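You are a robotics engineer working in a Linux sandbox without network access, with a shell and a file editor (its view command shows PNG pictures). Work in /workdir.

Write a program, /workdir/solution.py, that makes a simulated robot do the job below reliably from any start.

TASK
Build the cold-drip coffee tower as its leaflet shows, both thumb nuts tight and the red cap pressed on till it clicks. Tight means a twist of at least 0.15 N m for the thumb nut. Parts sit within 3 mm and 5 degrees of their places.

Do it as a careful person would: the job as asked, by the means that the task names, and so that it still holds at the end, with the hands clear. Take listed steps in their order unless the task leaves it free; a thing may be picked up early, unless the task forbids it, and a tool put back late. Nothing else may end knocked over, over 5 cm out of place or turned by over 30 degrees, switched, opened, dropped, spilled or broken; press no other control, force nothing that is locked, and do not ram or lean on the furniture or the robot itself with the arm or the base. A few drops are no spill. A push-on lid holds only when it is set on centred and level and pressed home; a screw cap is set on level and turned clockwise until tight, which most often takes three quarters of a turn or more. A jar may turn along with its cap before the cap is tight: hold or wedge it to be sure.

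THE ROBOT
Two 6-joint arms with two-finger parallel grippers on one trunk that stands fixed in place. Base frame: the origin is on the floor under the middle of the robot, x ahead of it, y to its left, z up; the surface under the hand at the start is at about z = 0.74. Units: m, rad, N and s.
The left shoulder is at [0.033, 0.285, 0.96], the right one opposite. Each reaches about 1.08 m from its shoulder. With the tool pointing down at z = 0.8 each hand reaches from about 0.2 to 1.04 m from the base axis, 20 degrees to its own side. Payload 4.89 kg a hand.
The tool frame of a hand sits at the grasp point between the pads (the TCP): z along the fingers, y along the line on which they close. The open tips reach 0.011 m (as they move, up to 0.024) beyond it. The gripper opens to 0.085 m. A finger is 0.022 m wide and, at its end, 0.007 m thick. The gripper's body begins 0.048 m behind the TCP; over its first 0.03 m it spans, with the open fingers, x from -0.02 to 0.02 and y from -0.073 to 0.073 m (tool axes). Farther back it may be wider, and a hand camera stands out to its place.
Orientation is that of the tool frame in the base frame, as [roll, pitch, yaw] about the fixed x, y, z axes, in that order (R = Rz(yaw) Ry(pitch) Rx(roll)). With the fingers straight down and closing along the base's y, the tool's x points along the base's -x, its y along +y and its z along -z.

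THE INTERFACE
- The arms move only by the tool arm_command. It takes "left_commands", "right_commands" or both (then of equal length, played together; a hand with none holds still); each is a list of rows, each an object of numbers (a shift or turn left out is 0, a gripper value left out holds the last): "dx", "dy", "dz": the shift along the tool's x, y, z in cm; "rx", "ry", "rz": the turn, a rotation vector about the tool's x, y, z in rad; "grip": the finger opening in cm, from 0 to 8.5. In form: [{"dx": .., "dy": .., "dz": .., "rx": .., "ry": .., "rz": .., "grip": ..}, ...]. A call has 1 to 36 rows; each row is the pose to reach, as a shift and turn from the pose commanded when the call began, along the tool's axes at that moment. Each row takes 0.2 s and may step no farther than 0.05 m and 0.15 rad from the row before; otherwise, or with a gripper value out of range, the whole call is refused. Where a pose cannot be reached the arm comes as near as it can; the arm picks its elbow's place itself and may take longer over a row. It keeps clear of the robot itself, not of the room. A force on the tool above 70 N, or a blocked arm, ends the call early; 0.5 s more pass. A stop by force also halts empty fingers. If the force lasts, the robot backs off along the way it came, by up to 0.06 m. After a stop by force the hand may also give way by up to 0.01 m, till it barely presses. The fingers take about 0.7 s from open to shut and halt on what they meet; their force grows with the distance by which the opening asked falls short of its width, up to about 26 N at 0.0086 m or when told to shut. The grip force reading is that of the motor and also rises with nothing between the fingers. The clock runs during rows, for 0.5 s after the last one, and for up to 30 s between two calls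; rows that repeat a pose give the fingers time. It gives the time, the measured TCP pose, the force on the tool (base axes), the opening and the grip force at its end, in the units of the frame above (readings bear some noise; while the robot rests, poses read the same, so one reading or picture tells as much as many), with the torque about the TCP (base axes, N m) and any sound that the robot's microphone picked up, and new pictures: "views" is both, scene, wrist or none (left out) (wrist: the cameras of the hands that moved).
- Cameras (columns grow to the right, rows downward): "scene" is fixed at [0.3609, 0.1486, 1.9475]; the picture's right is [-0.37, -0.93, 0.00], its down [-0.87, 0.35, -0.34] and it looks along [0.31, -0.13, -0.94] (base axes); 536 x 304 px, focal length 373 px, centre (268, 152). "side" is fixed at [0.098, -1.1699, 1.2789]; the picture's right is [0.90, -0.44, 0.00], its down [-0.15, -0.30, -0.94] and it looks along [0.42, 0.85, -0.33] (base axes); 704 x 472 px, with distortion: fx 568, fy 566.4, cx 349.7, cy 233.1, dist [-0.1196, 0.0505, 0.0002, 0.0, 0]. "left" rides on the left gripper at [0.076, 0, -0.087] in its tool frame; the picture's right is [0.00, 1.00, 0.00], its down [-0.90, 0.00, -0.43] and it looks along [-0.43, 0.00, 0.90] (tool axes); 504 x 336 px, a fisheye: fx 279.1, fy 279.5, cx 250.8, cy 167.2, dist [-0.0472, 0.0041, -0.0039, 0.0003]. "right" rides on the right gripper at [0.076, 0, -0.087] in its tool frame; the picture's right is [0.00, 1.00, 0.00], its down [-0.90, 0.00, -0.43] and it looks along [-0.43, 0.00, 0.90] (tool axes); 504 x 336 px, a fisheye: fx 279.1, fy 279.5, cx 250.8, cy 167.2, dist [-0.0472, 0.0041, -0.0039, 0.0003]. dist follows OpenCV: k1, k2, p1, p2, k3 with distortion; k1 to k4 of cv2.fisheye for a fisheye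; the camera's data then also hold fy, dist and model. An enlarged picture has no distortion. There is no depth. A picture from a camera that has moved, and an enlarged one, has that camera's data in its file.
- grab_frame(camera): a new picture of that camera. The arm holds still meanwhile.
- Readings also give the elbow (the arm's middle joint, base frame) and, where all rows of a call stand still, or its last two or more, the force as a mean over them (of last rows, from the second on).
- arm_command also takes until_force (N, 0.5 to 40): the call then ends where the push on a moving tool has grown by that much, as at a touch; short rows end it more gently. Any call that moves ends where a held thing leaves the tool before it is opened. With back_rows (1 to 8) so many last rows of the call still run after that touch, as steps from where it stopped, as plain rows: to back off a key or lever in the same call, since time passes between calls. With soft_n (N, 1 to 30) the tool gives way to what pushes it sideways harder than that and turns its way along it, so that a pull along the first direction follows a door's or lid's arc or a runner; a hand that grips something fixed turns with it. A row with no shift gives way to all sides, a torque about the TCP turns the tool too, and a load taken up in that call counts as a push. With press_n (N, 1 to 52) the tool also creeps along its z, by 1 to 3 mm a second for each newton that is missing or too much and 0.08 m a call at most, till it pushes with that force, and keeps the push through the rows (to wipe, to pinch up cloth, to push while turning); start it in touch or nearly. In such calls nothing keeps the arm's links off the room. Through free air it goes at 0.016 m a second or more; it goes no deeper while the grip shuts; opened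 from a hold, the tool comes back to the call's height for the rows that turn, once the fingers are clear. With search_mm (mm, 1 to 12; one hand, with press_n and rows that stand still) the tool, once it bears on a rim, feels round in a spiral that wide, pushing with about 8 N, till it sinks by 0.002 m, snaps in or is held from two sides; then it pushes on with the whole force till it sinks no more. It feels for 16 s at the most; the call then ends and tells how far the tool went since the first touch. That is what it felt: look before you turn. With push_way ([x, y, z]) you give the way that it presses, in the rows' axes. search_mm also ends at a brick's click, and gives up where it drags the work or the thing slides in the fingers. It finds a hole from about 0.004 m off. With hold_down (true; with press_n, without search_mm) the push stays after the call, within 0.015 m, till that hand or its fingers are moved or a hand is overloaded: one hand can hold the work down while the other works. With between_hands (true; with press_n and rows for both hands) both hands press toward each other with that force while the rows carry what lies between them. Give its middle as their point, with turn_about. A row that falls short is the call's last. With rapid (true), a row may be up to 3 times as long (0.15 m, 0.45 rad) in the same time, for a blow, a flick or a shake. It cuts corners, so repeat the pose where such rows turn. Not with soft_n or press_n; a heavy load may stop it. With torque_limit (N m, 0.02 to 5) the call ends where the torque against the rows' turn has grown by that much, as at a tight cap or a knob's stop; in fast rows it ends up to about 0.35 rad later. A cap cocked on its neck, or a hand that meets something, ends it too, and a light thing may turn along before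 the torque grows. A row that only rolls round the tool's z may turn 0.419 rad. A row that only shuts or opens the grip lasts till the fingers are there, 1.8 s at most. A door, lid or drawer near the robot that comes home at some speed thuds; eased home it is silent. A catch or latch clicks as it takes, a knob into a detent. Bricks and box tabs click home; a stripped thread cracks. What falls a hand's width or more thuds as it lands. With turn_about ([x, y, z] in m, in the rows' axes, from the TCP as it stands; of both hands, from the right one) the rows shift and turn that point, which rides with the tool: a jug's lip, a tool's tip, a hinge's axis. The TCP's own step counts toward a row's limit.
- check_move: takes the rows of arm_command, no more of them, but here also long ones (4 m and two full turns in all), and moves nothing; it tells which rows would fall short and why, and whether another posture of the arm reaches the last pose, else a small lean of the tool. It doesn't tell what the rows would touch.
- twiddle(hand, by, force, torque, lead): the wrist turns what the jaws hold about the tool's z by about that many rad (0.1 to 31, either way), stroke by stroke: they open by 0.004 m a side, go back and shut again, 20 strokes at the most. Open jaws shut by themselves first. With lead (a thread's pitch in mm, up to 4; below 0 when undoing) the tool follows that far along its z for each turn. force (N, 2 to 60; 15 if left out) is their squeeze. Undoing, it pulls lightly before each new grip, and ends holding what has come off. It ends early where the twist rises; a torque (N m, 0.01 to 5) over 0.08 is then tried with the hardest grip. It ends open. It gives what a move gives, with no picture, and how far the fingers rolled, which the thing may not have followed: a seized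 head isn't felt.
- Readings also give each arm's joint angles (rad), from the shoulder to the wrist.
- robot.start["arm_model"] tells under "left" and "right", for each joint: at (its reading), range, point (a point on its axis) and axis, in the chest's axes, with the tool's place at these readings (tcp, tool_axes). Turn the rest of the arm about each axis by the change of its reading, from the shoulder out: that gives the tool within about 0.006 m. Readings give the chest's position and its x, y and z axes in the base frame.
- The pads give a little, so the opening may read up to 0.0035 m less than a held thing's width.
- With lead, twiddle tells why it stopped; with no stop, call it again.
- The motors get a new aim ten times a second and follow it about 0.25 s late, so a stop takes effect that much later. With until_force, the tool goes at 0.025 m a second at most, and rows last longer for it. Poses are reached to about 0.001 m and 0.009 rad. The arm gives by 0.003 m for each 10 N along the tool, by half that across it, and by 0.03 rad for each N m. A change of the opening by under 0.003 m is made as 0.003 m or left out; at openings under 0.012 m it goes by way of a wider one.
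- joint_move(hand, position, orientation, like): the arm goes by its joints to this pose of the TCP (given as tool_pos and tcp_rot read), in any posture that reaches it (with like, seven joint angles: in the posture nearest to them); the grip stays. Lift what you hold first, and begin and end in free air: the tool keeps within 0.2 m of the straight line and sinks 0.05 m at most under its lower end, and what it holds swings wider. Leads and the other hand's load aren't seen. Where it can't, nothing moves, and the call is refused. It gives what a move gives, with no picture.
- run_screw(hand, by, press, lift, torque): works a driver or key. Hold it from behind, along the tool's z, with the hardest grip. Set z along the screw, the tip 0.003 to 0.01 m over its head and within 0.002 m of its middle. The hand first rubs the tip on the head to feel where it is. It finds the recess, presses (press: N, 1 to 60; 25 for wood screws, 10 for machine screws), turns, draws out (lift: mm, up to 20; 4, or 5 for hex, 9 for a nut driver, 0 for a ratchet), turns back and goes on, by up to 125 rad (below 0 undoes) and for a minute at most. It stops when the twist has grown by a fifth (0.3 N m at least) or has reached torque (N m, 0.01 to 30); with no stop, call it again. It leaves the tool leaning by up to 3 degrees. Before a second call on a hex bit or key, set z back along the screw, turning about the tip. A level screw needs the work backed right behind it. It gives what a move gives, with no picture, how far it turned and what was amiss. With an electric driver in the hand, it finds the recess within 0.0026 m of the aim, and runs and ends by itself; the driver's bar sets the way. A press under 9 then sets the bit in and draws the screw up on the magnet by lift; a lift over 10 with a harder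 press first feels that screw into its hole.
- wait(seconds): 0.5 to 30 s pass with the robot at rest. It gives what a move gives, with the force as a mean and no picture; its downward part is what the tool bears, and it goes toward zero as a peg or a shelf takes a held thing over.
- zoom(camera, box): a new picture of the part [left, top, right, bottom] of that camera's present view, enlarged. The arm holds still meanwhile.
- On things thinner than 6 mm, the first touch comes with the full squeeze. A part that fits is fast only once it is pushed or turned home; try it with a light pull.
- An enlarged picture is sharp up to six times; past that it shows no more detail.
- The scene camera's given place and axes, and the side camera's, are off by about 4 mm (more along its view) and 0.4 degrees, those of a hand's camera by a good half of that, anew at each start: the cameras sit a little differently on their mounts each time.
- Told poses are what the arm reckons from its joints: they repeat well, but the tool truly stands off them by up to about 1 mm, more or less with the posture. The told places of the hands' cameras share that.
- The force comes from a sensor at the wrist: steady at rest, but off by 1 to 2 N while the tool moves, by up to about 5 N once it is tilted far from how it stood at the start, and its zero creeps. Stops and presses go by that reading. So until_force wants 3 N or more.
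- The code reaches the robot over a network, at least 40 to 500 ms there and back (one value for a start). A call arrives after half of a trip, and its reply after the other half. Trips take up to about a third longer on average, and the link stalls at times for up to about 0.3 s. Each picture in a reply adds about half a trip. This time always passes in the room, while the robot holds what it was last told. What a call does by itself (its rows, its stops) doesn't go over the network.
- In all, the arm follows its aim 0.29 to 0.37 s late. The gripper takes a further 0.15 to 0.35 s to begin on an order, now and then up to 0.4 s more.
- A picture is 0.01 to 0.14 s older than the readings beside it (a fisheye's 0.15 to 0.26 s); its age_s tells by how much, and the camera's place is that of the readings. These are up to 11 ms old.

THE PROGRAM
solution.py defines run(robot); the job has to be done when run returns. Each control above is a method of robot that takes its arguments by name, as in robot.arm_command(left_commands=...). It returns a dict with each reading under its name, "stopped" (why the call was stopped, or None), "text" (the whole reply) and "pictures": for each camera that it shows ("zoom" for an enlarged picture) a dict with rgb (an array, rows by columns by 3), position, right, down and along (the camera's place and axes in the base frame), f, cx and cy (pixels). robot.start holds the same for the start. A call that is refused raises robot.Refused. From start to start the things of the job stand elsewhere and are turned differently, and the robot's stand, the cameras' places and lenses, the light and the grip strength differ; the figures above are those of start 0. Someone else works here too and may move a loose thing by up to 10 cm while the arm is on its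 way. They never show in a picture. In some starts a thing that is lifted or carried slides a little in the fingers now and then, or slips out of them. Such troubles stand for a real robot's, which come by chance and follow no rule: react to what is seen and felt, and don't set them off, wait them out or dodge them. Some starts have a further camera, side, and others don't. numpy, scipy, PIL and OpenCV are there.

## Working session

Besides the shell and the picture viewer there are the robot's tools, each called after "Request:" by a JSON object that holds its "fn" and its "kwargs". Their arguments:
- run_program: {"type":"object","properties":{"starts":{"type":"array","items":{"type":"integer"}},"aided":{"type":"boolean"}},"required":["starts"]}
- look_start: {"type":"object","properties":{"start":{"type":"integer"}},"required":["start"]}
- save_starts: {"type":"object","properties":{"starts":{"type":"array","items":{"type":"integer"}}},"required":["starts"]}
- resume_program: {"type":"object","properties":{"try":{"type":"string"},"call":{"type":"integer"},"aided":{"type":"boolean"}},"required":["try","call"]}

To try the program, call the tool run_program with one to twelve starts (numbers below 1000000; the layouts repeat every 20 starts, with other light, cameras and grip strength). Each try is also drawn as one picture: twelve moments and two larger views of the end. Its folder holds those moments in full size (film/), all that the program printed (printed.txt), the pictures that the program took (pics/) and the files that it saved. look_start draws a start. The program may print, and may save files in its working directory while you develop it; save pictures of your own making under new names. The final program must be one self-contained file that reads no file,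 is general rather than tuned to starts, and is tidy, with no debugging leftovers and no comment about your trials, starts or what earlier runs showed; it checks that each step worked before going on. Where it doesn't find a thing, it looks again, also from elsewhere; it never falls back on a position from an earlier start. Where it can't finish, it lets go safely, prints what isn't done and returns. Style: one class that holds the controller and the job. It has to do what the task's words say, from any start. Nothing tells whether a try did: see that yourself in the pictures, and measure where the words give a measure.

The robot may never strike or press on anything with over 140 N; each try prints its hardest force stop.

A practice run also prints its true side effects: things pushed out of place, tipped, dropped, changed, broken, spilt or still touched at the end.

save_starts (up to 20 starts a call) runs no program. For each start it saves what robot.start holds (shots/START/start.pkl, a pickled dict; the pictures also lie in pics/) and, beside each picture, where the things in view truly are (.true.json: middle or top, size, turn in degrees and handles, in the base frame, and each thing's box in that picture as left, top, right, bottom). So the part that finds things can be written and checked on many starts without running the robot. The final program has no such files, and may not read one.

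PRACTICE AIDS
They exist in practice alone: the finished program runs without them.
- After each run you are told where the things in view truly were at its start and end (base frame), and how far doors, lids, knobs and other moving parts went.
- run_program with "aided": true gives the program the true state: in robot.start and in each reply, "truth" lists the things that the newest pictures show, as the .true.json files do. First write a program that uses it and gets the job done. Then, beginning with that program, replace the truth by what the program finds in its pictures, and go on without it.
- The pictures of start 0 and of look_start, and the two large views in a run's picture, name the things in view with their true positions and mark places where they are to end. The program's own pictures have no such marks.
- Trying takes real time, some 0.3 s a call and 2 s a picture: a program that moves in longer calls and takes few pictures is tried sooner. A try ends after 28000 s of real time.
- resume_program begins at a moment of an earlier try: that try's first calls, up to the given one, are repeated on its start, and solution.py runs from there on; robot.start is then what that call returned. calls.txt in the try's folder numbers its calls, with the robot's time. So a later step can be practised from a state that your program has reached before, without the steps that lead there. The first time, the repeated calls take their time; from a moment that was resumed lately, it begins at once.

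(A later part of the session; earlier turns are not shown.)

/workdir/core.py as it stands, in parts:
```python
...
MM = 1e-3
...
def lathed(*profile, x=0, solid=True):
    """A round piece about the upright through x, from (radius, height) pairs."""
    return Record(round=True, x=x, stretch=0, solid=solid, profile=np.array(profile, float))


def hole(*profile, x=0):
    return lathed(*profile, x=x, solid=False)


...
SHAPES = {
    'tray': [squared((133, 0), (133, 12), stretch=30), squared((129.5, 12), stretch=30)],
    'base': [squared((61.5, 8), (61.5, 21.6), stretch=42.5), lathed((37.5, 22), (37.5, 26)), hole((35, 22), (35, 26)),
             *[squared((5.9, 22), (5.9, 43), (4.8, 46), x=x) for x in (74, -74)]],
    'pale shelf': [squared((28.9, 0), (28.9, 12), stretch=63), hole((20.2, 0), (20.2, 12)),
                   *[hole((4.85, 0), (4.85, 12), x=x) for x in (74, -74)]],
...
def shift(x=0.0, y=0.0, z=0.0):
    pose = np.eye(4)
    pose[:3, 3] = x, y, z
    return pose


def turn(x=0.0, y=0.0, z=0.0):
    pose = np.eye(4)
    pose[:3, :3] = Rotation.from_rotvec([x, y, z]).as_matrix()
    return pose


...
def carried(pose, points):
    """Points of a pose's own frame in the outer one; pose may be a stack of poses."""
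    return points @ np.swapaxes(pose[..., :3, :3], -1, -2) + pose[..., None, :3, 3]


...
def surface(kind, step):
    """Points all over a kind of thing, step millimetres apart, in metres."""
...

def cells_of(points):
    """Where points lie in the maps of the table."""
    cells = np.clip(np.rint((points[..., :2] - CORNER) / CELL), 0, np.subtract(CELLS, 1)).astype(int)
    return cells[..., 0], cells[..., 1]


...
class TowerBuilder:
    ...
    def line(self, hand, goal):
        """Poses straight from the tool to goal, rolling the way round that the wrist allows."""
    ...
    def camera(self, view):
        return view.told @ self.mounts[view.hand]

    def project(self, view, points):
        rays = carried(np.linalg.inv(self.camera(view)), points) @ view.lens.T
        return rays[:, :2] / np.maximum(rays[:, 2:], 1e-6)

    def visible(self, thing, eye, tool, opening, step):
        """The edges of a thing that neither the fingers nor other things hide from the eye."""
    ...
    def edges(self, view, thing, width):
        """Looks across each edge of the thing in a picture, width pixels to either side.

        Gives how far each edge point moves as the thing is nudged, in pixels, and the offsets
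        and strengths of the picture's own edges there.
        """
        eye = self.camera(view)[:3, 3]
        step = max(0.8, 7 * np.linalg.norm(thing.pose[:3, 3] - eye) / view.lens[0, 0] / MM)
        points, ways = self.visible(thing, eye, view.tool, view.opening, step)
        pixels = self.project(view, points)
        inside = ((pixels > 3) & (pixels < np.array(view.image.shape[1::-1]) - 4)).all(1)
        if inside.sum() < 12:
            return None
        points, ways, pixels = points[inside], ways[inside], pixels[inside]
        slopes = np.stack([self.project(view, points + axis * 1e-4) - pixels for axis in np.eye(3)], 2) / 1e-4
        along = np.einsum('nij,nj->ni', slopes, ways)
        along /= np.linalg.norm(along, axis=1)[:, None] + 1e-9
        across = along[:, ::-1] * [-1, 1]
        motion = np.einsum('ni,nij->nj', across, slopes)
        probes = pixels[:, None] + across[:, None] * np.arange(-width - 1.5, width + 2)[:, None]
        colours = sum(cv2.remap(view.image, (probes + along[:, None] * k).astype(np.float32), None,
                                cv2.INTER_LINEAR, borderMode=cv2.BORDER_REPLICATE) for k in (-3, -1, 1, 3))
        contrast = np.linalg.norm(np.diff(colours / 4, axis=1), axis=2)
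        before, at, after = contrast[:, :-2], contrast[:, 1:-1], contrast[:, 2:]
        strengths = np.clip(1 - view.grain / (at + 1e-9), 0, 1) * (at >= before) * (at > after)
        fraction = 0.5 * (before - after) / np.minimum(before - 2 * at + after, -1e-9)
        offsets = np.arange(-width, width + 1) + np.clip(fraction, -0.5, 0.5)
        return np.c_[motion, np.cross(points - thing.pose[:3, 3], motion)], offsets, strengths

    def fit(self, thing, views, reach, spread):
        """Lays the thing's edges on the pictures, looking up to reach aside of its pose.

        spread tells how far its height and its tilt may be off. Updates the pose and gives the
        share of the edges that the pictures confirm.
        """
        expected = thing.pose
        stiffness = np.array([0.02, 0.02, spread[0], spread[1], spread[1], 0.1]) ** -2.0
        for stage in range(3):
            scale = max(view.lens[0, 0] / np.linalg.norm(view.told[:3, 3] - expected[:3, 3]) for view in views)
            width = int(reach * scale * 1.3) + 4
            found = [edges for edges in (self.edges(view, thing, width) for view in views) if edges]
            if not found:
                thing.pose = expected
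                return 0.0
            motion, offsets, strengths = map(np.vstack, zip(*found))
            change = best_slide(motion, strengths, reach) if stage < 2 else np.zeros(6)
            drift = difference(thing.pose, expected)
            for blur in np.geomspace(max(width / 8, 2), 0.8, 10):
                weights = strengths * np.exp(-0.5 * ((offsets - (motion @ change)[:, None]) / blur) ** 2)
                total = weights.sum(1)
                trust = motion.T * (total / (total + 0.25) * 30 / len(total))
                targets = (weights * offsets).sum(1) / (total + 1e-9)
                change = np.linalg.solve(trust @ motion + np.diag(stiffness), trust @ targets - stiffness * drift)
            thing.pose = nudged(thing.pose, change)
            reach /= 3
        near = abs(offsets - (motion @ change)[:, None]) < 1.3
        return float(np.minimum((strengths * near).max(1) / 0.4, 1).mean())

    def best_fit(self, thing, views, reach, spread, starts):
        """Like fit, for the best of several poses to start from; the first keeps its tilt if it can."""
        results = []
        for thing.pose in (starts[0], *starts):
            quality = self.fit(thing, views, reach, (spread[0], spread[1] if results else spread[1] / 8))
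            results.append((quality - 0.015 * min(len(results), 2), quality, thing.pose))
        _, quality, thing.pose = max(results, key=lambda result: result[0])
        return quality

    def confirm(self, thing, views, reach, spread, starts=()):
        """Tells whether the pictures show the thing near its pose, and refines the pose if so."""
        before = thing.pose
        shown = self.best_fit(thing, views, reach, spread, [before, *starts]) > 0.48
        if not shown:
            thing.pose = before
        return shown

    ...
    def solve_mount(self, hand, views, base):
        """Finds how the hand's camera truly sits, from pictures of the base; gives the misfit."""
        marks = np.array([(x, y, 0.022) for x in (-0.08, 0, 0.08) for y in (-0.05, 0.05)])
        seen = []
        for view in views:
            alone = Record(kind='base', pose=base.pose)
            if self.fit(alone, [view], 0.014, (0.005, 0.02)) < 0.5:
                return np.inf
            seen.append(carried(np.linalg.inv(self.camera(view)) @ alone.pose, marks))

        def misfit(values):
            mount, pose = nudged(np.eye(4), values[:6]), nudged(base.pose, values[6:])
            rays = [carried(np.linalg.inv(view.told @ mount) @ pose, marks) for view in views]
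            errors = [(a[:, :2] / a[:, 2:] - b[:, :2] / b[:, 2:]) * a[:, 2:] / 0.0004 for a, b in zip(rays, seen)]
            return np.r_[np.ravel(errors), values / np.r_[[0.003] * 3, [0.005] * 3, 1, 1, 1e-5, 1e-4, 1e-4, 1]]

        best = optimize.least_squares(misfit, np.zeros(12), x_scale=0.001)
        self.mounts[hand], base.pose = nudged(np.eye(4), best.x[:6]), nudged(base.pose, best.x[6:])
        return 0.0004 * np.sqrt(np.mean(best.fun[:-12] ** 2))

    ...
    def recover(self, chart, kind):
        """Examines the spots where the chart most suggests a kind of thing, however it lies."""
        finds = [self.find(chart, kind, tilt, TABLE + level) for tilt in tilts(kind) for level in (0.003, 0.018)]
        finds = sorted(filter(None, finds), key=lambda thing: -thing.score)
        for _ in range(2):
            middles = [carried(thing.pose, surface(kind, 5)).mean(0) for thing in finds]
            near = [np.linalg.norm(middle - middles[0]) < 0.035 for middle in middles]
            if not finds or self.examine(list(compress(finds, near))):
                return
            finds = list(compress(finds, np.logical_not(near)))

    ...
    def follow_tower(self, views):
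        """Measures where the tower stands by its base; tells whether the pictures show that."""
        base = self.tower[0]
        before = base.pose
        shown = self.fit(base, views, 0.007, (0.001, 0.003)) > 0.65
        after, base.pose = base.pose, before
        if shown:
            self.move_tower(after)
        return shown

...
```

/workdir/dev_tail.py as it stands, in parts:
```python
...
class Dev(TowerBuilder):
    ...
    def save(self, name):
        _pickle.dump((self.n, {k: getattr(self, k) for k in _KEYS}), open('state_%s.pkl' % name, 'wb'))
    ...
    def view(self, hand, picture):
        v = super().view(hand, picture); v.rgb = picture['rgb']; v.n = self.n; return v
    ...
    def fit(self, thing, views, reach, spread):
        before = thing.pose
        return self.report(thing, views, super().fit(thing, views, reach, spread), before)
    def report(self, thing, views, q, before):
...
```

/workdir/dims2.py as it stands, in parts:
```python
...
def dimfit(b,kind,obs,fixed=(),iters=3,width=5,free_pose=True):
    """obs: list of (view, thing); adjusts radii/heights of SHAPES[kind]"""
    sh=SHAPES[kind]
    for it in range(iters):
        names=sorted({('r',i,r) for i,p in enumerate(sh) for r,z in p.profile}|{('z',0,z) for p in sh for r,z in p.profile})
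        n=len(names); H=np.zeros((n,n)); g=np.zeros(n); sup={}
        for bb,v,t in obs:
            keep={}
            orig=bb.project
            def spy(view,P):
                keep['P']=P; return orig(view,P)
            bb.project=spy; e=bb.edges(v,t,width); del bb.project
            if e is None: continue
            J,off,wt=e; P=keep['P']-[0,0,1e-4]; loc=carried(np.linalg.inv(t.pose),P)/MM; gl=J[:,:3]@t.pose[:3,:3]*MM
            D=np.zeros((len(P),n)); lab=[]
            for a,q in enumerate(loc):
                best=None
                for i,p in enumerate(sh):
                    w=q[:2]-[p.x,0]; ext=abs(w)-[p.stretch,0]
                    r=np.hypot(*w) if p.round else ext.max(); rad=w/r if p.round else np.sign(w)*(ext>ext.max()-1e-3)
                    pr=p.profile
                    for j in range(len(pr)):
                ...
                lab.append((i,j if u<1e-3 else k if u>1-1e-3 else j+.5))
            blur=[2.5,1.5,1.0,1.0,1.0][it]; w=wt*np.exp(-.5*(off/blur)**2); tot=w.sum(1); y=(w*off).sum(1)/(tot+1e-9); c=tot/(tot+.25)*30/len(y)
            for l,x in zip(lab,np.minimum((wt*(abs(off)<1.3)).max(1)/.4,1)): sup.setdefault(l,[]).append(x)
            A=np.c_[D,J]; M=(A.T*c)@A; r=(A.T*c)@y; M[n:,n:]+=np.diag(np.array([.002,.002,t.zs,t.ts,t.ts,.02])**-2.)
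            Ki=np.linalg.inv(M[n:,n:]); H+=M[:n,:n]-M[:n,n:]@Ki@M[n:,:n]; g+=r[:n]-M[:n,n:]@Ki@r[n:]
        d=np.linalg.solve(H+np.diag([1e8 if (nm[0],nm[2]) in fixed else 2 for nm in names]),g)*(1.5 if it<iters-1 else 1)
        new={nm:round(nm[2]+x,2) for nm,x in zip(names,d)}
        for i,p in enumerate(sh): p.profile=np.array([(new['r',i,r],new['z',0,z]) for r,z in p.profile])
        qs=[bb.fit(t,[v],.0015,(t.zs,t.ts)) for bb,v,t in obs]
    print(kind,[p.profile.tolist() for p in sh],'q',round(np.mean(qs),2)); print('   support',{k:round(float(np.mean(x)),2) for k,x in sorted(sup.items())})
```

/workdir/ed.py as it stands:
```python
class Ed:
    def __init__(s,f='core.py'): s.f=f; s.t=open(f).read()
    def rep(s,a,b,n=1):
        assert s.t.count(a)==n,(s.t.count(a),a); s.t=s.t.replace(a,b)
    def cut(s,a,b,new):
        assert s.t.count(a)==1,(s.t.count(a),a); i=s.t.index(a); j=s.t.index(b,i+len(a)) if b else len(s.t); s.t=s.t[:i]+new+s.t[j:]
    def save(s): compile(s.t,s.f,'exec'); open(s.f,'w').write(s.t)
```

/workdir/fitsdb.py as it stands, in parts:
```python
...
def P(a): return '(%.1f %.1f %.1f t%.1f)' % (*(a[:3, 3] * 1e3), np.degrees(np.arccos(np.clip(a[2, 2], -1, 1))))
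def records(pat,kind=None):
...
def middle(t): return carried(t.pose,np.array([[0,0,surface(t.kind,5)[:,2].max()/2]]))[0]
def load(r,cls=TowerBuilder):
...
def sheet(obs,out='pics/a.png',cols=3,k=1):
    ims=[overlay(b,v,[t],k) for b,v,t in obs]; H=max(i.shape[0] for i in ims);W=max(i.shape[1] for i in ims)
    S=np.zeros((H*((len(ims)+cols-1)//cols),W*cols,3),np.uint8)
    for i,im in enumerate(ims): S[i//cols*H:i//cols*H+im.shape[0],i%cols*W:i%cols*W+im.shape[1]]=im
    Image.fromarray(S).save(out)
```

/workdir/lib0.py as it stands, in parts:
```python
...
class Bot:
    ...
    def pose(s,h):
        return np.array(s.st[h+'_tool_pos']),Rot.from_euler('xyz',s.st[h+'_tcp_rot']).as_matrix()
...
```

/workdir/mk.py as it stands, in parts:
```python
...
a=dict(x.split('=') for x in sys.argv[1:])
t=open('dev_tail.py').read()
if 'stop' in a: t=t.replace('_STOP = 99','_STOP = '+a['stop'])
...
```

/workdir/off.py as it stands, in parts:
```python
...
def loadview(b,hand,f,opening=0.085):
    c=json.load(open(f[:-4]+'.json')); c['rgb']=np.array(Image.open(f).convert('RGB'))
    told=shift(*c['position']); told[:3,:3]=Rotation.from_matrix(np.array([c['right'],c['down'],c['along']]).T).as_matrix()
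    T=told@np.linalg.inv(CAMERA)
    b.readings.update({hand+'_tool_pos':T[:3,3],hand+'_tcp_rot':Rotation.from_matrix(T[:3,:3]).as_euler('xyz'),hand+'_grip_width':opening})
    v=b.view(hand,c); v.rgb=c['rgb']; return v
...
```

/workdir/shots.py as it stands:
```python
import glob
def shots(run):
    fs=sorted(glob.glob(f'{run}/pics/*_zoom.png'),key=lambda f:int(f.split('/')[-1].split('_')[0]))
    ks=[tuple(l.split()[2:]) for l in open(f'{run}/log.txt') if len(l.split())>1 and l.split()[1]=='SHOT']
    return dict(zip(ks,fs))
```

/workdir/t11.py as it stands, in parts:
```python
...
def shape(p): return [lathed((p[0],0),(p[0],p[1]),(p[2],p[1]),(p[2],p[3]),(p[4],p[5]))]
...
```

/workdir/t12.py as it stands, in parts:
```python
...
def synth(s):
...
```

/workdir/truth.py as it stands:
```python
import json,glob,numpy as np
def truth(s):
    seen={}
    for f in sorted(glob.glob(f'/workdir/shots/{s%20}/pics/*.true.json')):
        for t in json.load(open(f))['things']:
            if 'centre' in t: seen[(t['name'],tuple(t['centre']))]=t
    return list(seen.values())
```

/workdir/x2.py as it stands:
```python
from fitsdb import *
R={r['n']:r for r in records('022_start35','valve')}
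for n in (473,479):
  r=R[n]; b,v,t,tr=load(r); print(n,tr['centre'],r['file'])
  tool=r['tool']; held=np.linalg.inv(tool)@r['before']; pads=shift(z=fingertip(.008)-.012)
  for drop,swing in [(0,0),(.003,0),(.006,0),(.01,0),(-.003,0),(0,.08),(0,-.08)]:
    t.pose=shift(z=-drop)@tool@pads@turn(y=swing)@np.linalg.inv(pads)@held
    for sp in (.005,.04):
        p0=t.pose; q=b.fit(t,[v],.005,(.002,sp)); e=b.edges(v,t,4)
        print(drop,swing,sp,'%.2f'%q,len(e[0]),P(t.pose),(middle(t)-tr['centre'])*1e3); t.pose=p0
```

```bash
cd /workdir && cp core.py core_v3.py && python - <<'E'
from ed import Ed
e=Ed()
e.cut("        eye = self.camera(view)[:3, 3]\n        step = max(0.8","        across = along[:, ::-1]","""        eye = self.camera(view)[:3, 3]
        step = max(0.7, 5 * np.linalg.norm(middle_of(thing) - eye) / view.lens[0, 0] / MM)
        points, ways = self.visible(thing, eye, view.tool, view.opening, step)
        pixels = self.project(view, points)
        slopes = np.stack([self.project(view, points + axis * 1e-4) - pixels for axis in np.eye(3)], 2) / 1e-4
        along = np.einsum('nij,nj->ni', slopes, ways)
        lengths = np.linalg.norm(along, axis=1)
        kept = ((pixels > 3) & (pixels < np.array(view.image.shape[1::-1]) - 4)).all(1)
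        kept &= np.diff(np.cumsum(lengths * step * MM) // 6, prepend=0) > 0
        if kept.sum() < 12:
            return None
        points, pixels, slopes, along = points[kept], pixels[kept], slopes[kept], along[kept] / lengths[kept, None]
""")
e.rep("""        spread tells how far its height and its tilt may be off. Updates the pose and gives the
        share of the edges that the pictures confirm.
""","""        spread tells how far its height and its tilt may be off. Updates the pose and gives, for
        points evenly spaced along the edges, how well the pictures confirm each, from 0 to 1.
""")
e.rep("""                thing.pose = expected
                return 0.0
""","""                thing.pose = expected
                return np.zeros(12)
""")
e.rep("        return float(np.minimum((strengths * near).max(1) / 0.4, 1).mean())","        return np.minimum((strengths * near).max(1) / 0.4, 1)")
e.cut('        """Like fit, for the best of several','    def confirm','''        """Fits from several poses, favouring the first; keeps the best and gives its share of confirmed edges."""
        results = []
        for thing.pose in (starts[0], *starts):
            support = self.fit(thing, views, reach, (spread[0], spread[1] if results else spread[1] / 8))
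            results.append(((support - 0.4 - 0.015 * min(len(results), 2)).sum(), support.mean(), thing.pose))
        _, quality, thing.pose = max(results, key=lambda result: result[0])
        return quality

''')
e.rep("(0.005, 0.02)) < 0.5:","(0.005, 0.02)).mean() < 0.5:")
e.rep("(0.001, 0.003)) > 0.65","(0.001, 0.003)).mean() > 0.65")
e.rep('''def cells_of(points):''','''def middle_of(thing):
    return carried(thing.pose, surface(thing.kind, 5)).mean(0)


def cells_of(points):''')
e.rep("middles = [carried(thing.pose, surface(kind, 5)).mean(0) for thing in finds]","middles = [middle_of(thing) for thing in finds]")
e.save()
e=Ed('dev_tail.py')
e.rep("return self.report(thing, views, super().fit(thing, views, reach, spread), before)","s = super().fit(thing, views, reach, spread); self.report(thing, views, s.mean(), before); return s")
e.save()
s=open('dims2.py').read()
s=s.replace("""            J,off,wt=e; P=keep['P']-[0,0,1e-4];""","""            J,off,wt=e; P=bb._P;""").replace("qs=[bb.fit(t,[v],.0015,(t.zs,t.ts)) for","qs=[bb.fit(t,[v],.0015,(t.zs,t.ts)).mean() for")
s=s.replace("""            keep={}
            orig=bb.project
            def spy(view,P):
                keep['P']=P; return orig(view,P)
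            bb.project=spy; e=bb.edges(v,t,width); del bb.project
""","""            orig=np.cross
            def spy(a,b_,**k): bb._P=a+t.pose[:3,3]; return orig(a,b_,**k)
            np.cross=spy; e=bb.edges(v,t,width); np.cross=orig
""")
open('dims2.py','w').write(s)
E
sed -i "s/q=b.fit(t,\[v\],.005,(.002,sp));/q=b.fit(t,[v],.005,(.002,sp)).mean();/" x2.py; python x2.py | tail -15
python - <<'E'
from fitsdb import *
R={r['n']:r for r in records('022_start25','nut')}
ims=[np.array(Image.open(R[n]['file']).convert('RGB')) for n in (467,473,481,536,438,441)]
ims=[cv2.resize(np.clip((i/255.)**.6*255,0,255).astype(np.uint8),(504,504)) for i in ims]
Image.fromarray(np.vstack([np.hstack(ims[:3]),np.hstack(ims[3:])])).save('pics/a.png')
E
```

```text
479 [0.759, 0.012, 1.158] runs/022_start35/pics/532_zoom.png
0 0 0.005 0.88 132 (758.4 12.8 1093.3 t0.2) [-0.35  0.74  0.19]
0 0 0.04 0.88 132 (758.4 12.8 1093.3 t0.2) [-0.36  0.74  0.17]
0.003 0 0.005 0.87 132 (758.4 12.8 1092.8 t0.2) [-0.35  0.77 -0.31]
0.003 0 0.04 0.87 132 (758.4 12.8 1092.8 t0.2) [-0.36  0.77 -0.39]
0.006 0 0.005 0.86 133 (758.4 12.8 1092.2 t0.2) [-0.36  0.79 -0.91]
0.006 0 0.04 0.86 133 (758.4 12.7 1092.2 t0.2) [-0.36  0.79 -0.94]
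0.01 0 0.005 0.86 132 (758.4 12.7 1091.6 t0.2) [-0.37  0.82 -1.57]
0.01 0 0.04 0.67 132 (758.4 12.6 1086.1 t0.3) [-0.42  0.94 -7.1 ]
-0.003 0 0.005 0.87 132 (758.4 12.8 1093.9 t0.2) [-0.34  0.73  0.74]
-0.003 0 0.04 0.87 132 (758.4 12.8 1093.9 t0.2) [-0.35  0.72  0.73]
0 0.08 0.005 0.47 181 (760.6 4.7 1095.0 t4.2) [ 0.74 -2.57  1.68]
0 0.08 0.04 0.50 182 (760.6 4.8 1095.8 t4.1) [ 0.74 -2.58  2.46]
0 -0.08 0.005 0.62 100 (759.5 23.7 1093.3 t4.9) [ 0.16  6.2  -0.13]
0 -0.08 0.04 0.63 99 (759.3 23.8 1093.2 t4.9) [ 0.1   6.25 -0.18]
```

View /workdir/pics/a.png

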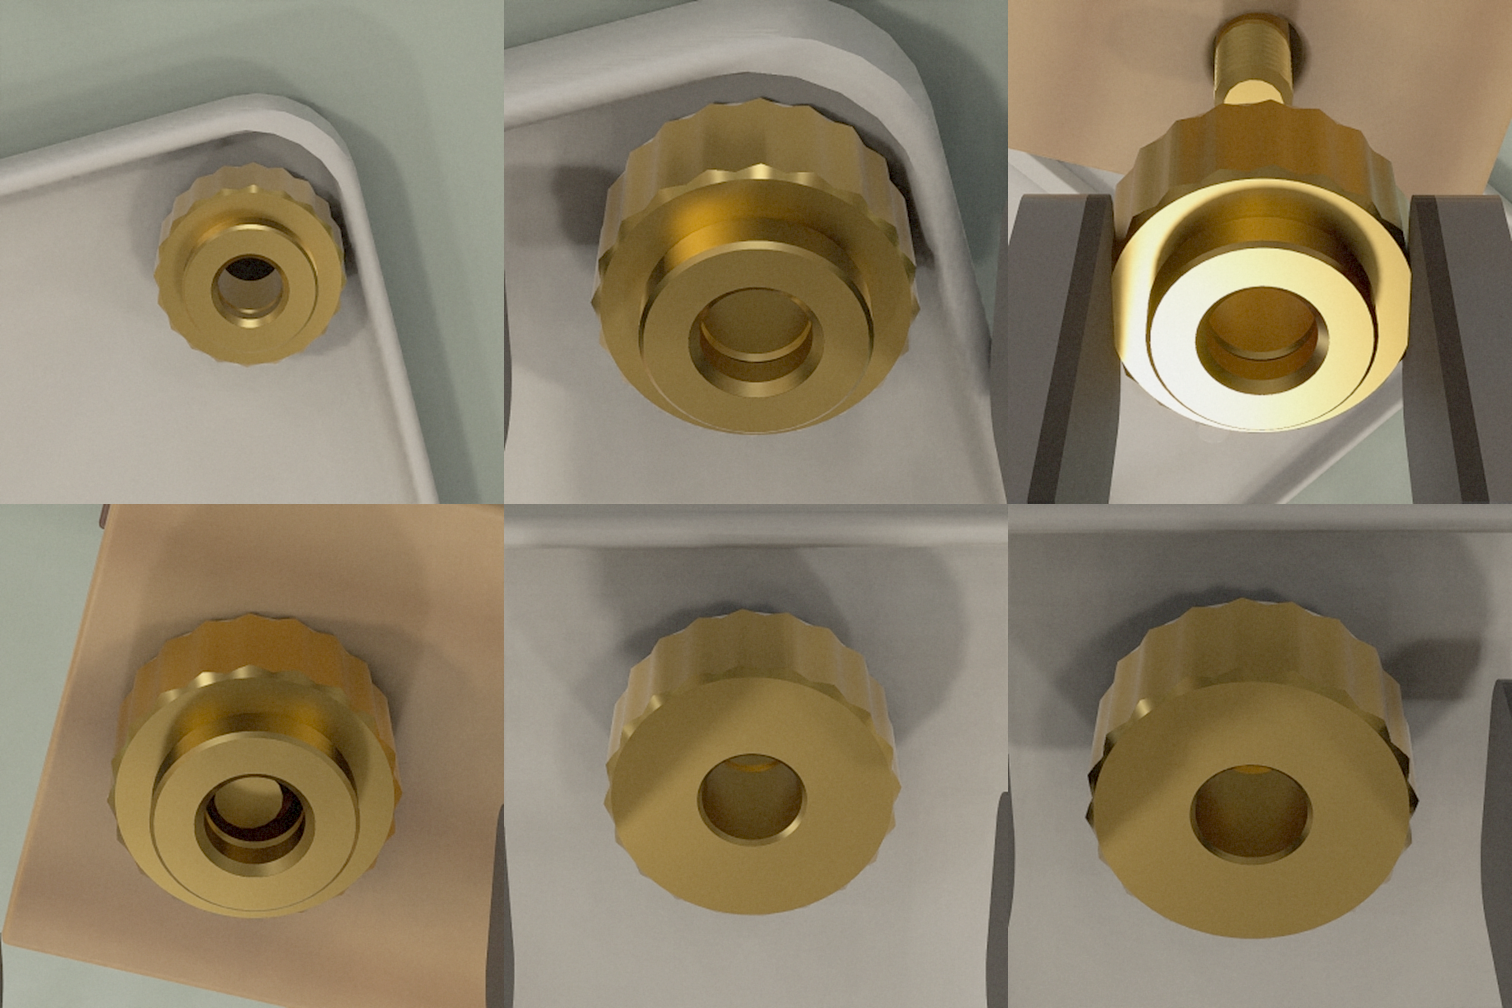

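```bash
cd /workdir && cat > x3.py <<'E'
from fitsdb import *
from dims2 import dimfit
import core
SHAPES['nut'][:]=[lathed((8.3,0),(9,.7),(9,4),(12.1,4),(12.6,5),(12.6,15),(12.1,16)),hole((5,0),(4.1,1),(4.2,15.5),(4.7,16))]
R={r['n']:r for r in records('022_start25','nut')}
obs=[]
for n,z in ((467,.744),(470,.744),(473,.744),(536,.994),(539,.994),(542,.994),(606,.994),(609,.994),(381,0),(384,0),(387,0),(434,0),(438,0),(441,0)):
    b,v,t,tr=load(R[n])
    if z: t.pose=shift(*t.pose[:2,3],z+.016)@turn(y=np.pi)
    else: t.pose=shift(*t.pose[:2,3],.744)
    t.zs,t.ts=.0007,.004
    q=b.fit(t,[v],.002,(t.zs,t.ts)).mean(); print(n,round(q,2),P(t.pose)); obs.append((b,v,t))
for r in records('022_start2[81] 022_start33 021_start36','nut'):
    b,v,t,tr=load(r)
    if tr and not r['held'] and tr['centre'][2]<.76 and len(obs)<26:
        t.pose=shift(*t.pose[:2,3],tr['centre'][2]-.008); t.zs,t.ts=.0007,.004; b.fit(t,[v],.002,(t.zs,t.ts)); obs.append((b,v,t))
for i in range(2): dimfit(None,'nut',obs,fixed=(('z',0),),iters=4)
sheet(obs[:3]+obs[3:4]+obs[9:11])
E
python x3.py
```

```text
467 0.65 (625.1 -275.2 760.9 t180.0)
470 0.63 (625.0 -276.0 761.1 t179.9)
473 0.59 (625.3 -276.0 761.2 t179.9)
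536 0.66 (735.9 36.7 1011.3 t179.9)
539 0.64 (735.9 36.6 1011.4 t179.9)
542 0.57 (736.1 36.6 1011.6 t179.9)
606 0.6 (737.3 35.2 1011.6 t180.0)
609 0.61 (737.5 35.2 1011.3 t179.9)
381 0.67 (647.9 -84.3 744.7 t0.1)
384 0.72 (647.3 -84.6 745.4 t0.0)
387 0.73 (647.2 -84.9 745.2 t0.0)
434 0.7 (631.1 -230.3 744.9 t0.1)
438 0.73 (630.5 -230.3 744.9 t0.0)
441 0.72 (630.6 -230.7 745.3 t0.0)
nut [[[8.56, 0.0], [8.93, 0.53], [8.93, 3.9], [12.17, 3.9], [12.67, 4.93], [12.67, 15.2], [12.17, 16.13]], [[5.16, 0.0], [4.33, 0.8], [4.39, 15.58], [4.74, 16.13]]] q 0.8
   support {(0, 0): 0.93, (0, 1): 0.9, (0, 2): 0.84, (0, 3): 0.9, (0, 4): 0.58, (0, 4.5): 0.79, (0, 5): 0.6, (0, 6): 0.86, (1, 0): 1.0, (1, 1): 0.97, (1, 2): 0.9, (1, 3): 0.99}
nut [[[8.58, 0.0], [8.94, 0.54], [8.94, 3.89], [12.2, 3.89], [12.68, 4.95], [12.68, 15.24], [12.2, 16.16]], [[5.17, 0.0], [4.34, 0.8], [4.41, 15.59], [4.75, 16.16]]] q 0.79
   support {(0, 0): 0.94, (0, 1): 0.88, (0, 2): 0.86, (0, 3): 0.88, (0, 4): 0.58, (0, 4.5): 0.75, (0, 5): 0.61, (0, 6): 0.87, (1, 0): 1.0, (1, 1): 0.97, (1, 2): 0.9, (1, 3): 0.99}
```

View /workdir/pics/a.png

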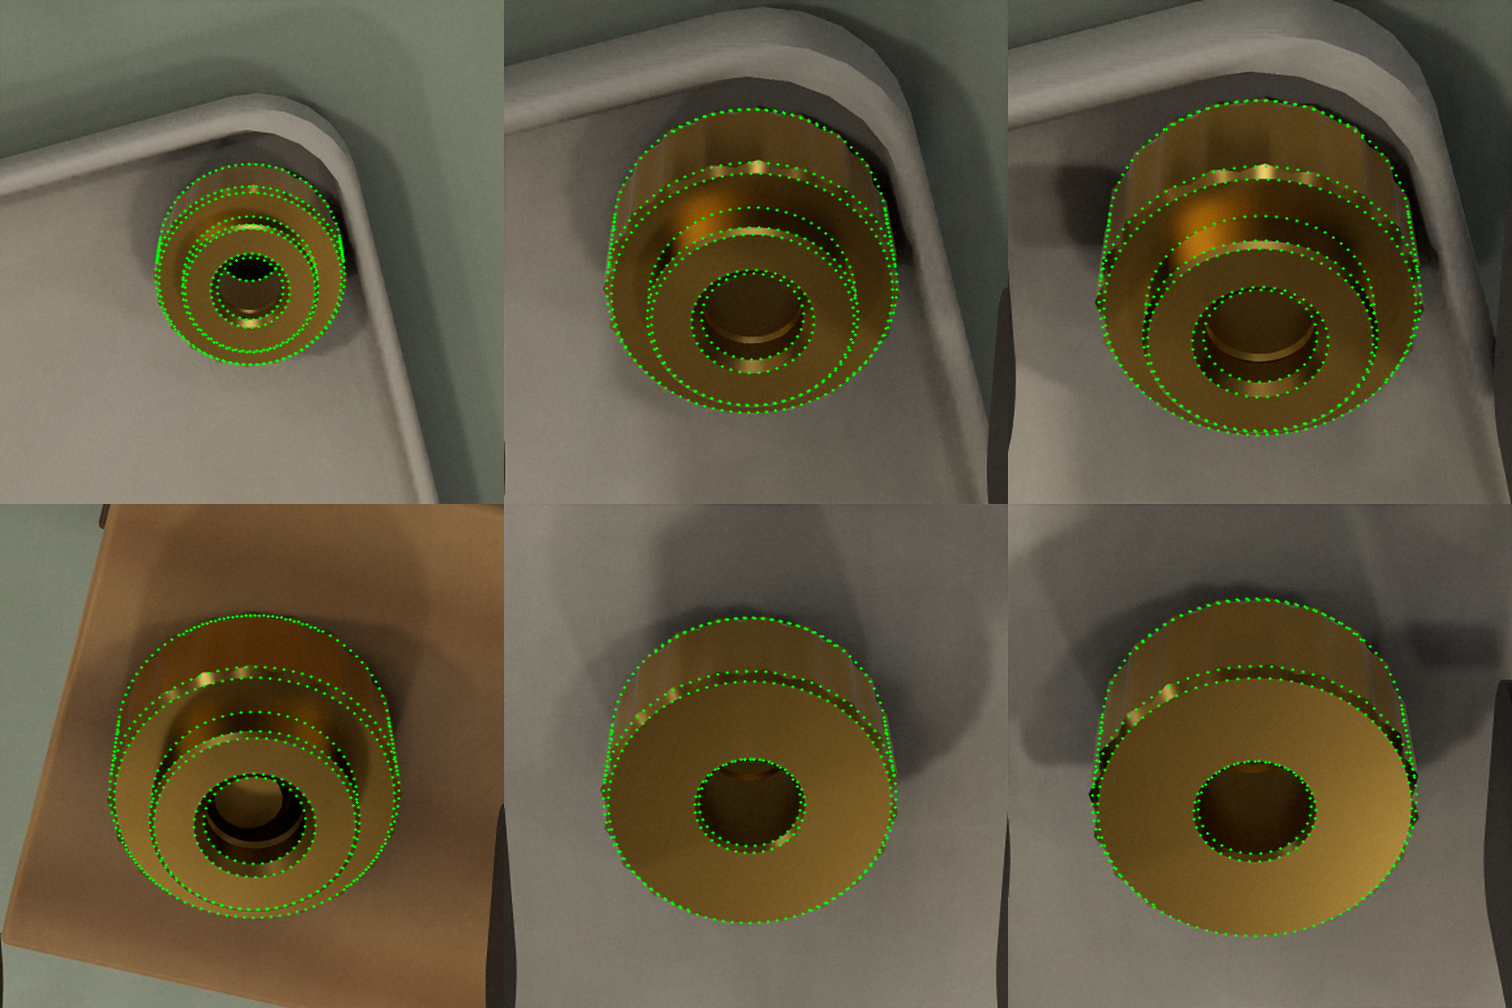

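```bash
cd /workdir && python - <<'E'
from ed import Ed
e=Ed()
e.rep("""    'nut': [lathed((9, 0), (9, 3.6), (12.65, 3.6), (12.65, 15.1), (12.2, 16)), hole((4.75, 0), (4.75, 16))],""",
"""    'nut': [lathed((8.6, 0), (8.95, 0.55), (8.95, 3.9), (12.2, 3.9), (12.7, 4.95), (12.7, 15.2), (12.2, 16.15)),
            hole((5.15, 0), (4.35, 0.8), (4.4, 15.6), (4.75, 16.15))],""")
e.save()
E
cat > x4.py <<'E'
from fitsdb import *
from dims2 import dimfit
SHAPES['valve'][:]=[lathed((4.1,0),(5.4,1.5),(5.4,27.5),(4.2,28.9),(4.2,29),(10.5,29),(11,29.6),(11,32.4),(10.5,33),(4,33),(4,128.5),(2.8,130))]
obs=[]
for r in records('022_start35','valve'):
    b,v,t,tr=load(r)
    if tr and tr['tilt']>80 and r['q']>.6:
        t.pose=shift(*(np.array(tr['centre'])-middle(t)))@t.pose; t.zs,t.ts=.0007,.01
        q=b.fit(t,[v],.002,(t.zs,t.ts)).mean(); q=b.fit(t,[v],.002,(t.zs,t.ts)).mean();print(r['n'],round(q,2),P(t.pose),tr['tilt'],(middle(t)-tr['centre'])*1e3); obs.append((b,v,t))
obs=obs[:14]
for r in records('022_start2[81] 022_start33 021_start36','valve'):
    b,v,t,tr=load(r)
    if tr and len(obs)<28:
        t.pose=shift(z=tr['centre'][2]-middle(t)[2])@t.pose; t.zs,t.ts=.0007,.01; b.fit(t,[v],.002,(t.zs,t.ts)); obs.append((b,v,t))
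for i in range(2): dimfit(None,'valve',obs,fixed=(('z',0),),iters=4)
sheet(obs[:6:2]+obs[-3:])
E
python x4.py
```

```text
551 0.75 (751.7 143.7 751.9 t93.7) 94 [ 0.11  0.36 -1.33]
555 0.78 (751.9 143.3 751.2 t93.4) 94 [ 0.38  0.01 -1.65]
558 0.79 (751.8 143.5 752.0 t93.8) 94 [ 0.23  0.1  -1.34]
560 0.66 (751.2 143.4 754.3 t95.7) 94 [-0.53 -0.1  -1.19]
563 0.77 (870.0 84.3 878.5 t93.1) 93 [-0.26  0.25 -0.03]
571 0.51 (856.0 84.5 752.6 t94.1) 94 [-1.99  0.3  -0.02]
575 0.82 (855.5 83.7 751.0 t92.7) 94 [-0.41 -0.61 -0.02]
580 0.77 (855.5 83.6 752.5 t94.9) 94 [-0.3  -0.87 -1.05]
584 0.76 (855.9 85.1 752.7 t94.1) 94 [-0.15  0.78  0.06]
587 0.75 (856.0 85.2 752.6 t93.9) 94 [0.06 0.81 0.09]
589 0.77 (856.0 85.1 752.5 t93.9) 94 [0.29 0.69 0.05]
592 0.72 (990.2 102.1 887.4 t98.7) 94 [-0.01 -0.18 -1.46]
600 0.82 (989.4 101.9 752.5 t94.7) 94 [-0.27 -0.15 -0.83]
604 0.89 (990.2 101.2 750.9 t92.9) 94 [ 0.27 -0.9  -0.38]
610 0.72 (991.2 99.9 751.3 t93.3) 94 [ 1.24 -2.3  -0.44]
614 0.78 (989.0 102.0 753.3 t94.1) 94 [-0.95 -0.27  0.69]
620 0.8 (989.7 101.5 752.1 t93.7) 94 [-0.04 -0.53 -0.04]
624 0.81 (989.2 101.5 752.4 t93.5) 94 [-0.61 -0.57  0.35]
627 0.77 (989.2 101.5 752.6 t93.3) 94 [-0.61 -0.45  0.86]
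629 0.73 (989.6 101.0 752.1 t93.1) 94 [ 0.05 -0.72  0.55]
664 0.76 (839.6 193.5 752.7 t93.0) 94 [-1.16  0.23  0.23]
668 0.75 (841.4 192.8 751.5 t93.4) 94 [ 0.62 -0.38 -1.41]
671 0.69 (841.3 192.9 752.9 t94.2) 94 [ 0.45 -0.29 -0.89]
673 0.68 (841.4 193.2 751.8 t93.7) 94 [ 0.67  0.18 -1.38]
676 0.77 (869.9 84.6 882.5 t94.7) 95 [0.06 0.4  0.2 ]
684 0.79 (868.3 83.5 752.5 t94.7) 94 [-0.21  0.25 -0.81]
688 0.8 (868.3 82.2 750.2 t92.0) 94 [-0.46 -0.83 -0.15]
693 0.7 (868.2 82.7 749.6 t91.5) 94 [-0.44 -0.36 -0.15]
697 0.78 (868.7 82.4 749.6 t91.8) 94 [-0.16 -0.63 -0.48]
700 0.78 (868.8 82.8 749.3 t91.8) 94 [-0.17 -0.2  -0.78]
702 0.77 (868.6 82.4 750.3 t92.1) 94 [ 0.1  -0.68 -1.05]
705 0.72 (989.2 101.6 883.0 t94.3) 97 [-0.4   0.66  0.06]
713 0.85 (989.7 101.4 751.8 t94.1) 94 [-0.03  0.33 -0.83]
717 0.87 (990.4 100.7 750.8 t92.8) 94 [ 0.42 -0.39 -0.36]
722 0.81 (989.6 101.7 749.2 t92.2) 94 [-0.32  0.65 -1.31]
726 0.68 (989.7 101.8 749.3 t92.4) 94 [-0.34  0.63 -1.49]
729 0.73 (989.4 102.3 748.5 t92.4) 94 [-0.64  1.16 -2.17]
731 0.71 (991.0 101.9 749.0 t91.9) 94 [ 0.06 -0.18 -1.17]
734 0.74 (840.6 102.0 948.3 t93.6) 97 [-0.08  1.14  1.25]
743 0.84 (842.4 101.1 752.1 t94.4) 94 [ 0.32 -0.27 -0.88]
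747 0.84 (843.2 100.6 751.1 t93.1) 94 [ 0.92 -0.91 -0.4 ]
valve [[[2.88, 0.0], [5.23, 1.93], [5.23, 27.59], [5.35, 28.61], [5.35, 28.44], [10.89, 28.44], [10.9, 29.01], [10.9, 33.13], [10.89, 33.17], [3.92, 33.17], [3.92, 130.45], [2.74, 131.71]]] q 0.88
   support {(0, 0): 0.85, (0, 1): 0.75, (0, 1.5): 0.96, (0, 2): 0.68, (0, 3): 0.7, (0, 4): 0.6, (0, 5): 0.74, (0, 6): 0.59, (0, 6.5): 0.97, (0, 7): 0.95, (0, 8): 0.95, (0, 9): 0.69, (0, 9.5): 0.93, (0, 10): 0.93, (0, 11): 0.95}
valve [[[2.51, 0.0], [5.24, 1.93], [5.24, 27.57], [5.27, 28.62], [5.27, 28.44], [10.86, 28.44], [10.86, 28.42], [10.86, 33.17], [10.86, 33.2], [3.89, 33.2], [3.89, 130.81], [2.72, 132.07]]] q 0.89
   support {(0, 0): 0.86, (0, 1): 0.8, (0, 1.5): 0.96, (0, 2): 0.64, (0, 3): 0.6, (0, 4): 0.55, (0, 5): 0.75, (0, 6): 0.76, (0, 6.5): 0.97, (0, 7): 0.95, (0, 8): 0.95, (0, 9): 0.81, (0, 9.5): 0.93, (0, 10): 0.93, (0, 11): 0.96}
```

View /workdir/pics/a.png

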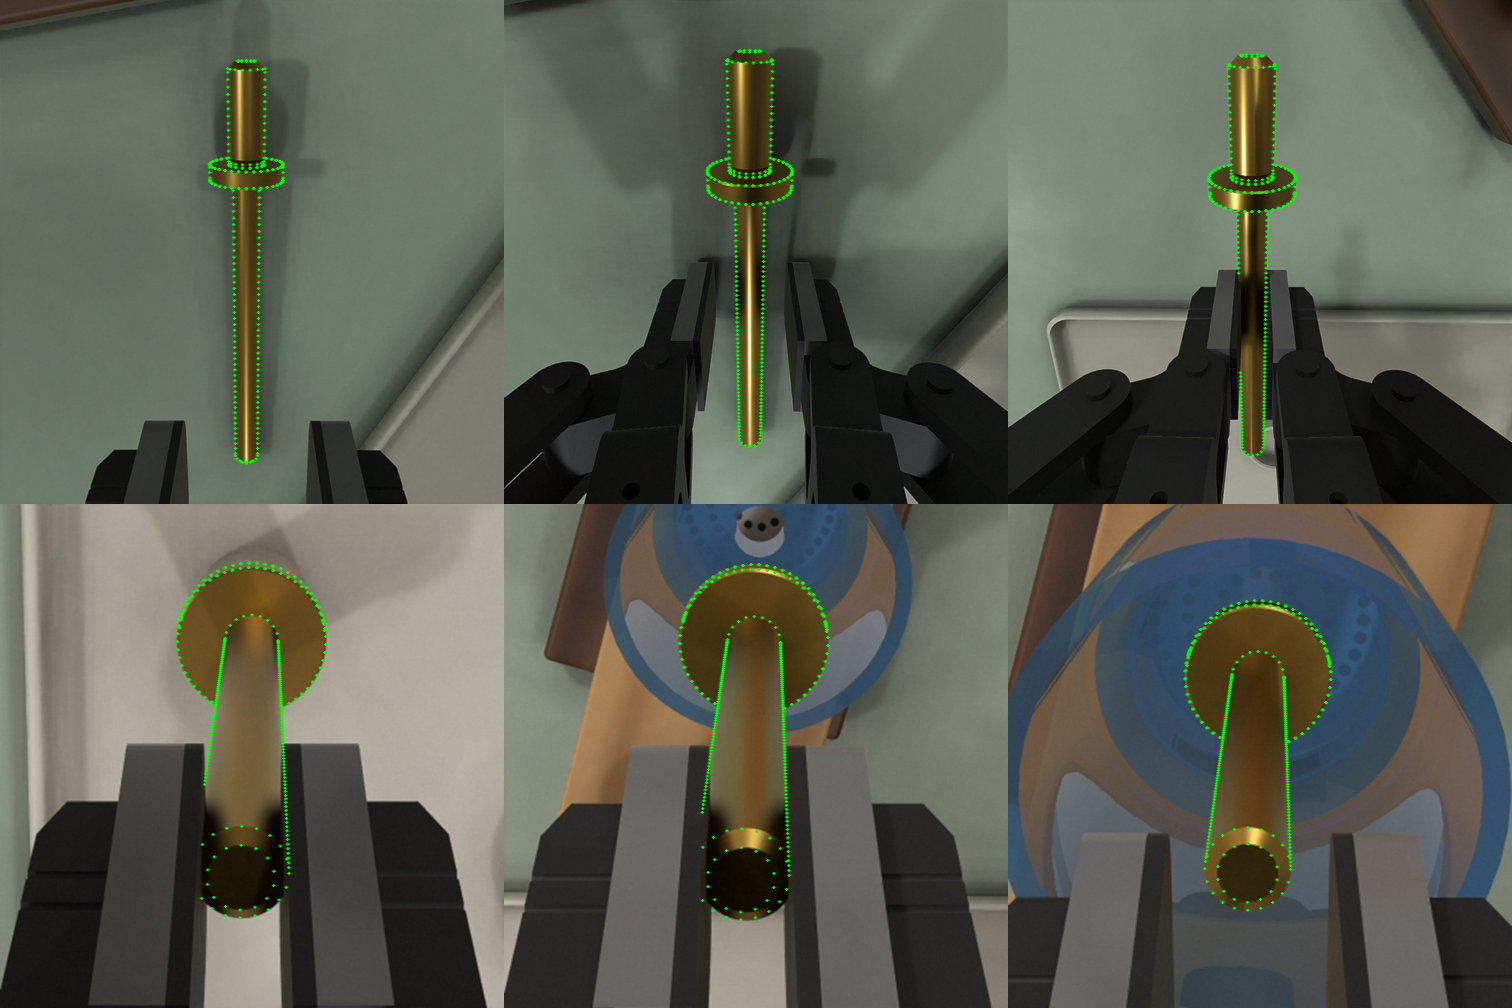

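```bash
cd /workdir && sed -i "s/^SHAPES\['valve'\].*/SHAPES['valve'][:]=[lathed((3.2,0),(5.35,1.9),(5.35,28.6),(11,28.6),(11,33),(4,33),(4,128.7),(2.8,130))]/; s/fixed=(('z',0),),iters=4/fixed=(('z',0),('z',130)),iters=3/; s/^for i in range(2): dimfit/for i in range(1): dimfit/" x4.py && python x4.py | tail -2
cat > x5.py <<'E'
from off import *
from t12 import synth
ims=[]
for s in range(20):
    f='shots/%d/pics/000_scene.png'%s
    import glob
    f=glob.glob('shots/%d/pics/*scene.png'%s)[0]
    c=json.load(open(f[:-4]+'.json')); rgb=np.array(Image.open(f).convert('RGB'))
    b=synth(s); mx=np.mean([t.pose[0,3] for t in b.trays]); my=np.mean([t.pose[1,3] for t in b.trays])
    k=.005; X,Y=np.meshgrid(mx+.7-np.arange(220)*k,my+.9-np.arange(360)*k,indexing='ij')
    Pn=np.stack([X,Y,0*X+.74],-1)-c['position']; r=Pn@np.array([c['right'],c['down'],c['along']]).T
    im=cv2.remap(rgb,(r[...,0]/r[...,2]*c['f']+c['cx']).astype('f4'),(r[...,1]/r[...,2]*c['f']+c['cy']).astype('f4'),cv2.INTER_LINEAR)
    for y in(-.6,.6): cv2.line(im,(int((.9-y)/k),0),(int((.9-y)/k),220),(255,0,0),1)
    for x in(-.18,.21): cv2.line(im,(0,int((.7-x)/k)),(360,int((.7-x)/k)),(255,0,0),1)
    cv2.putText(im,'%d %.2f %.2f'%(s,mx,my),(2,12),0,.45,(255,255,0)); ims.append(im)
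Image.fromarray(np.vstack([np.hstack(ims[i:i+4]) for i in range(0,20,4)])).save('pics/a.png')
E
python x5.py
```

```text
valve [[[2.79, -0.0], [5.24, 1.9], [5.24, 28.35], [10.88, 28.35], [10.88, 33.05], [3.96, 33.05], [3.96, 128.78], [2.78, 130.0]]] q 0.89
   support {(0, 0): 0.83, (0, 1): 0.81, (0, 1.5): 0.95, (0, 2): 0.61, (0, 3): 0.75, (0, 3.5): 0.98, (0, 4): 0.93, (0, 5): 0.69, (0, 5.5): 0.93, (0, 6): 0.92, (0, 7): 0.96}
```

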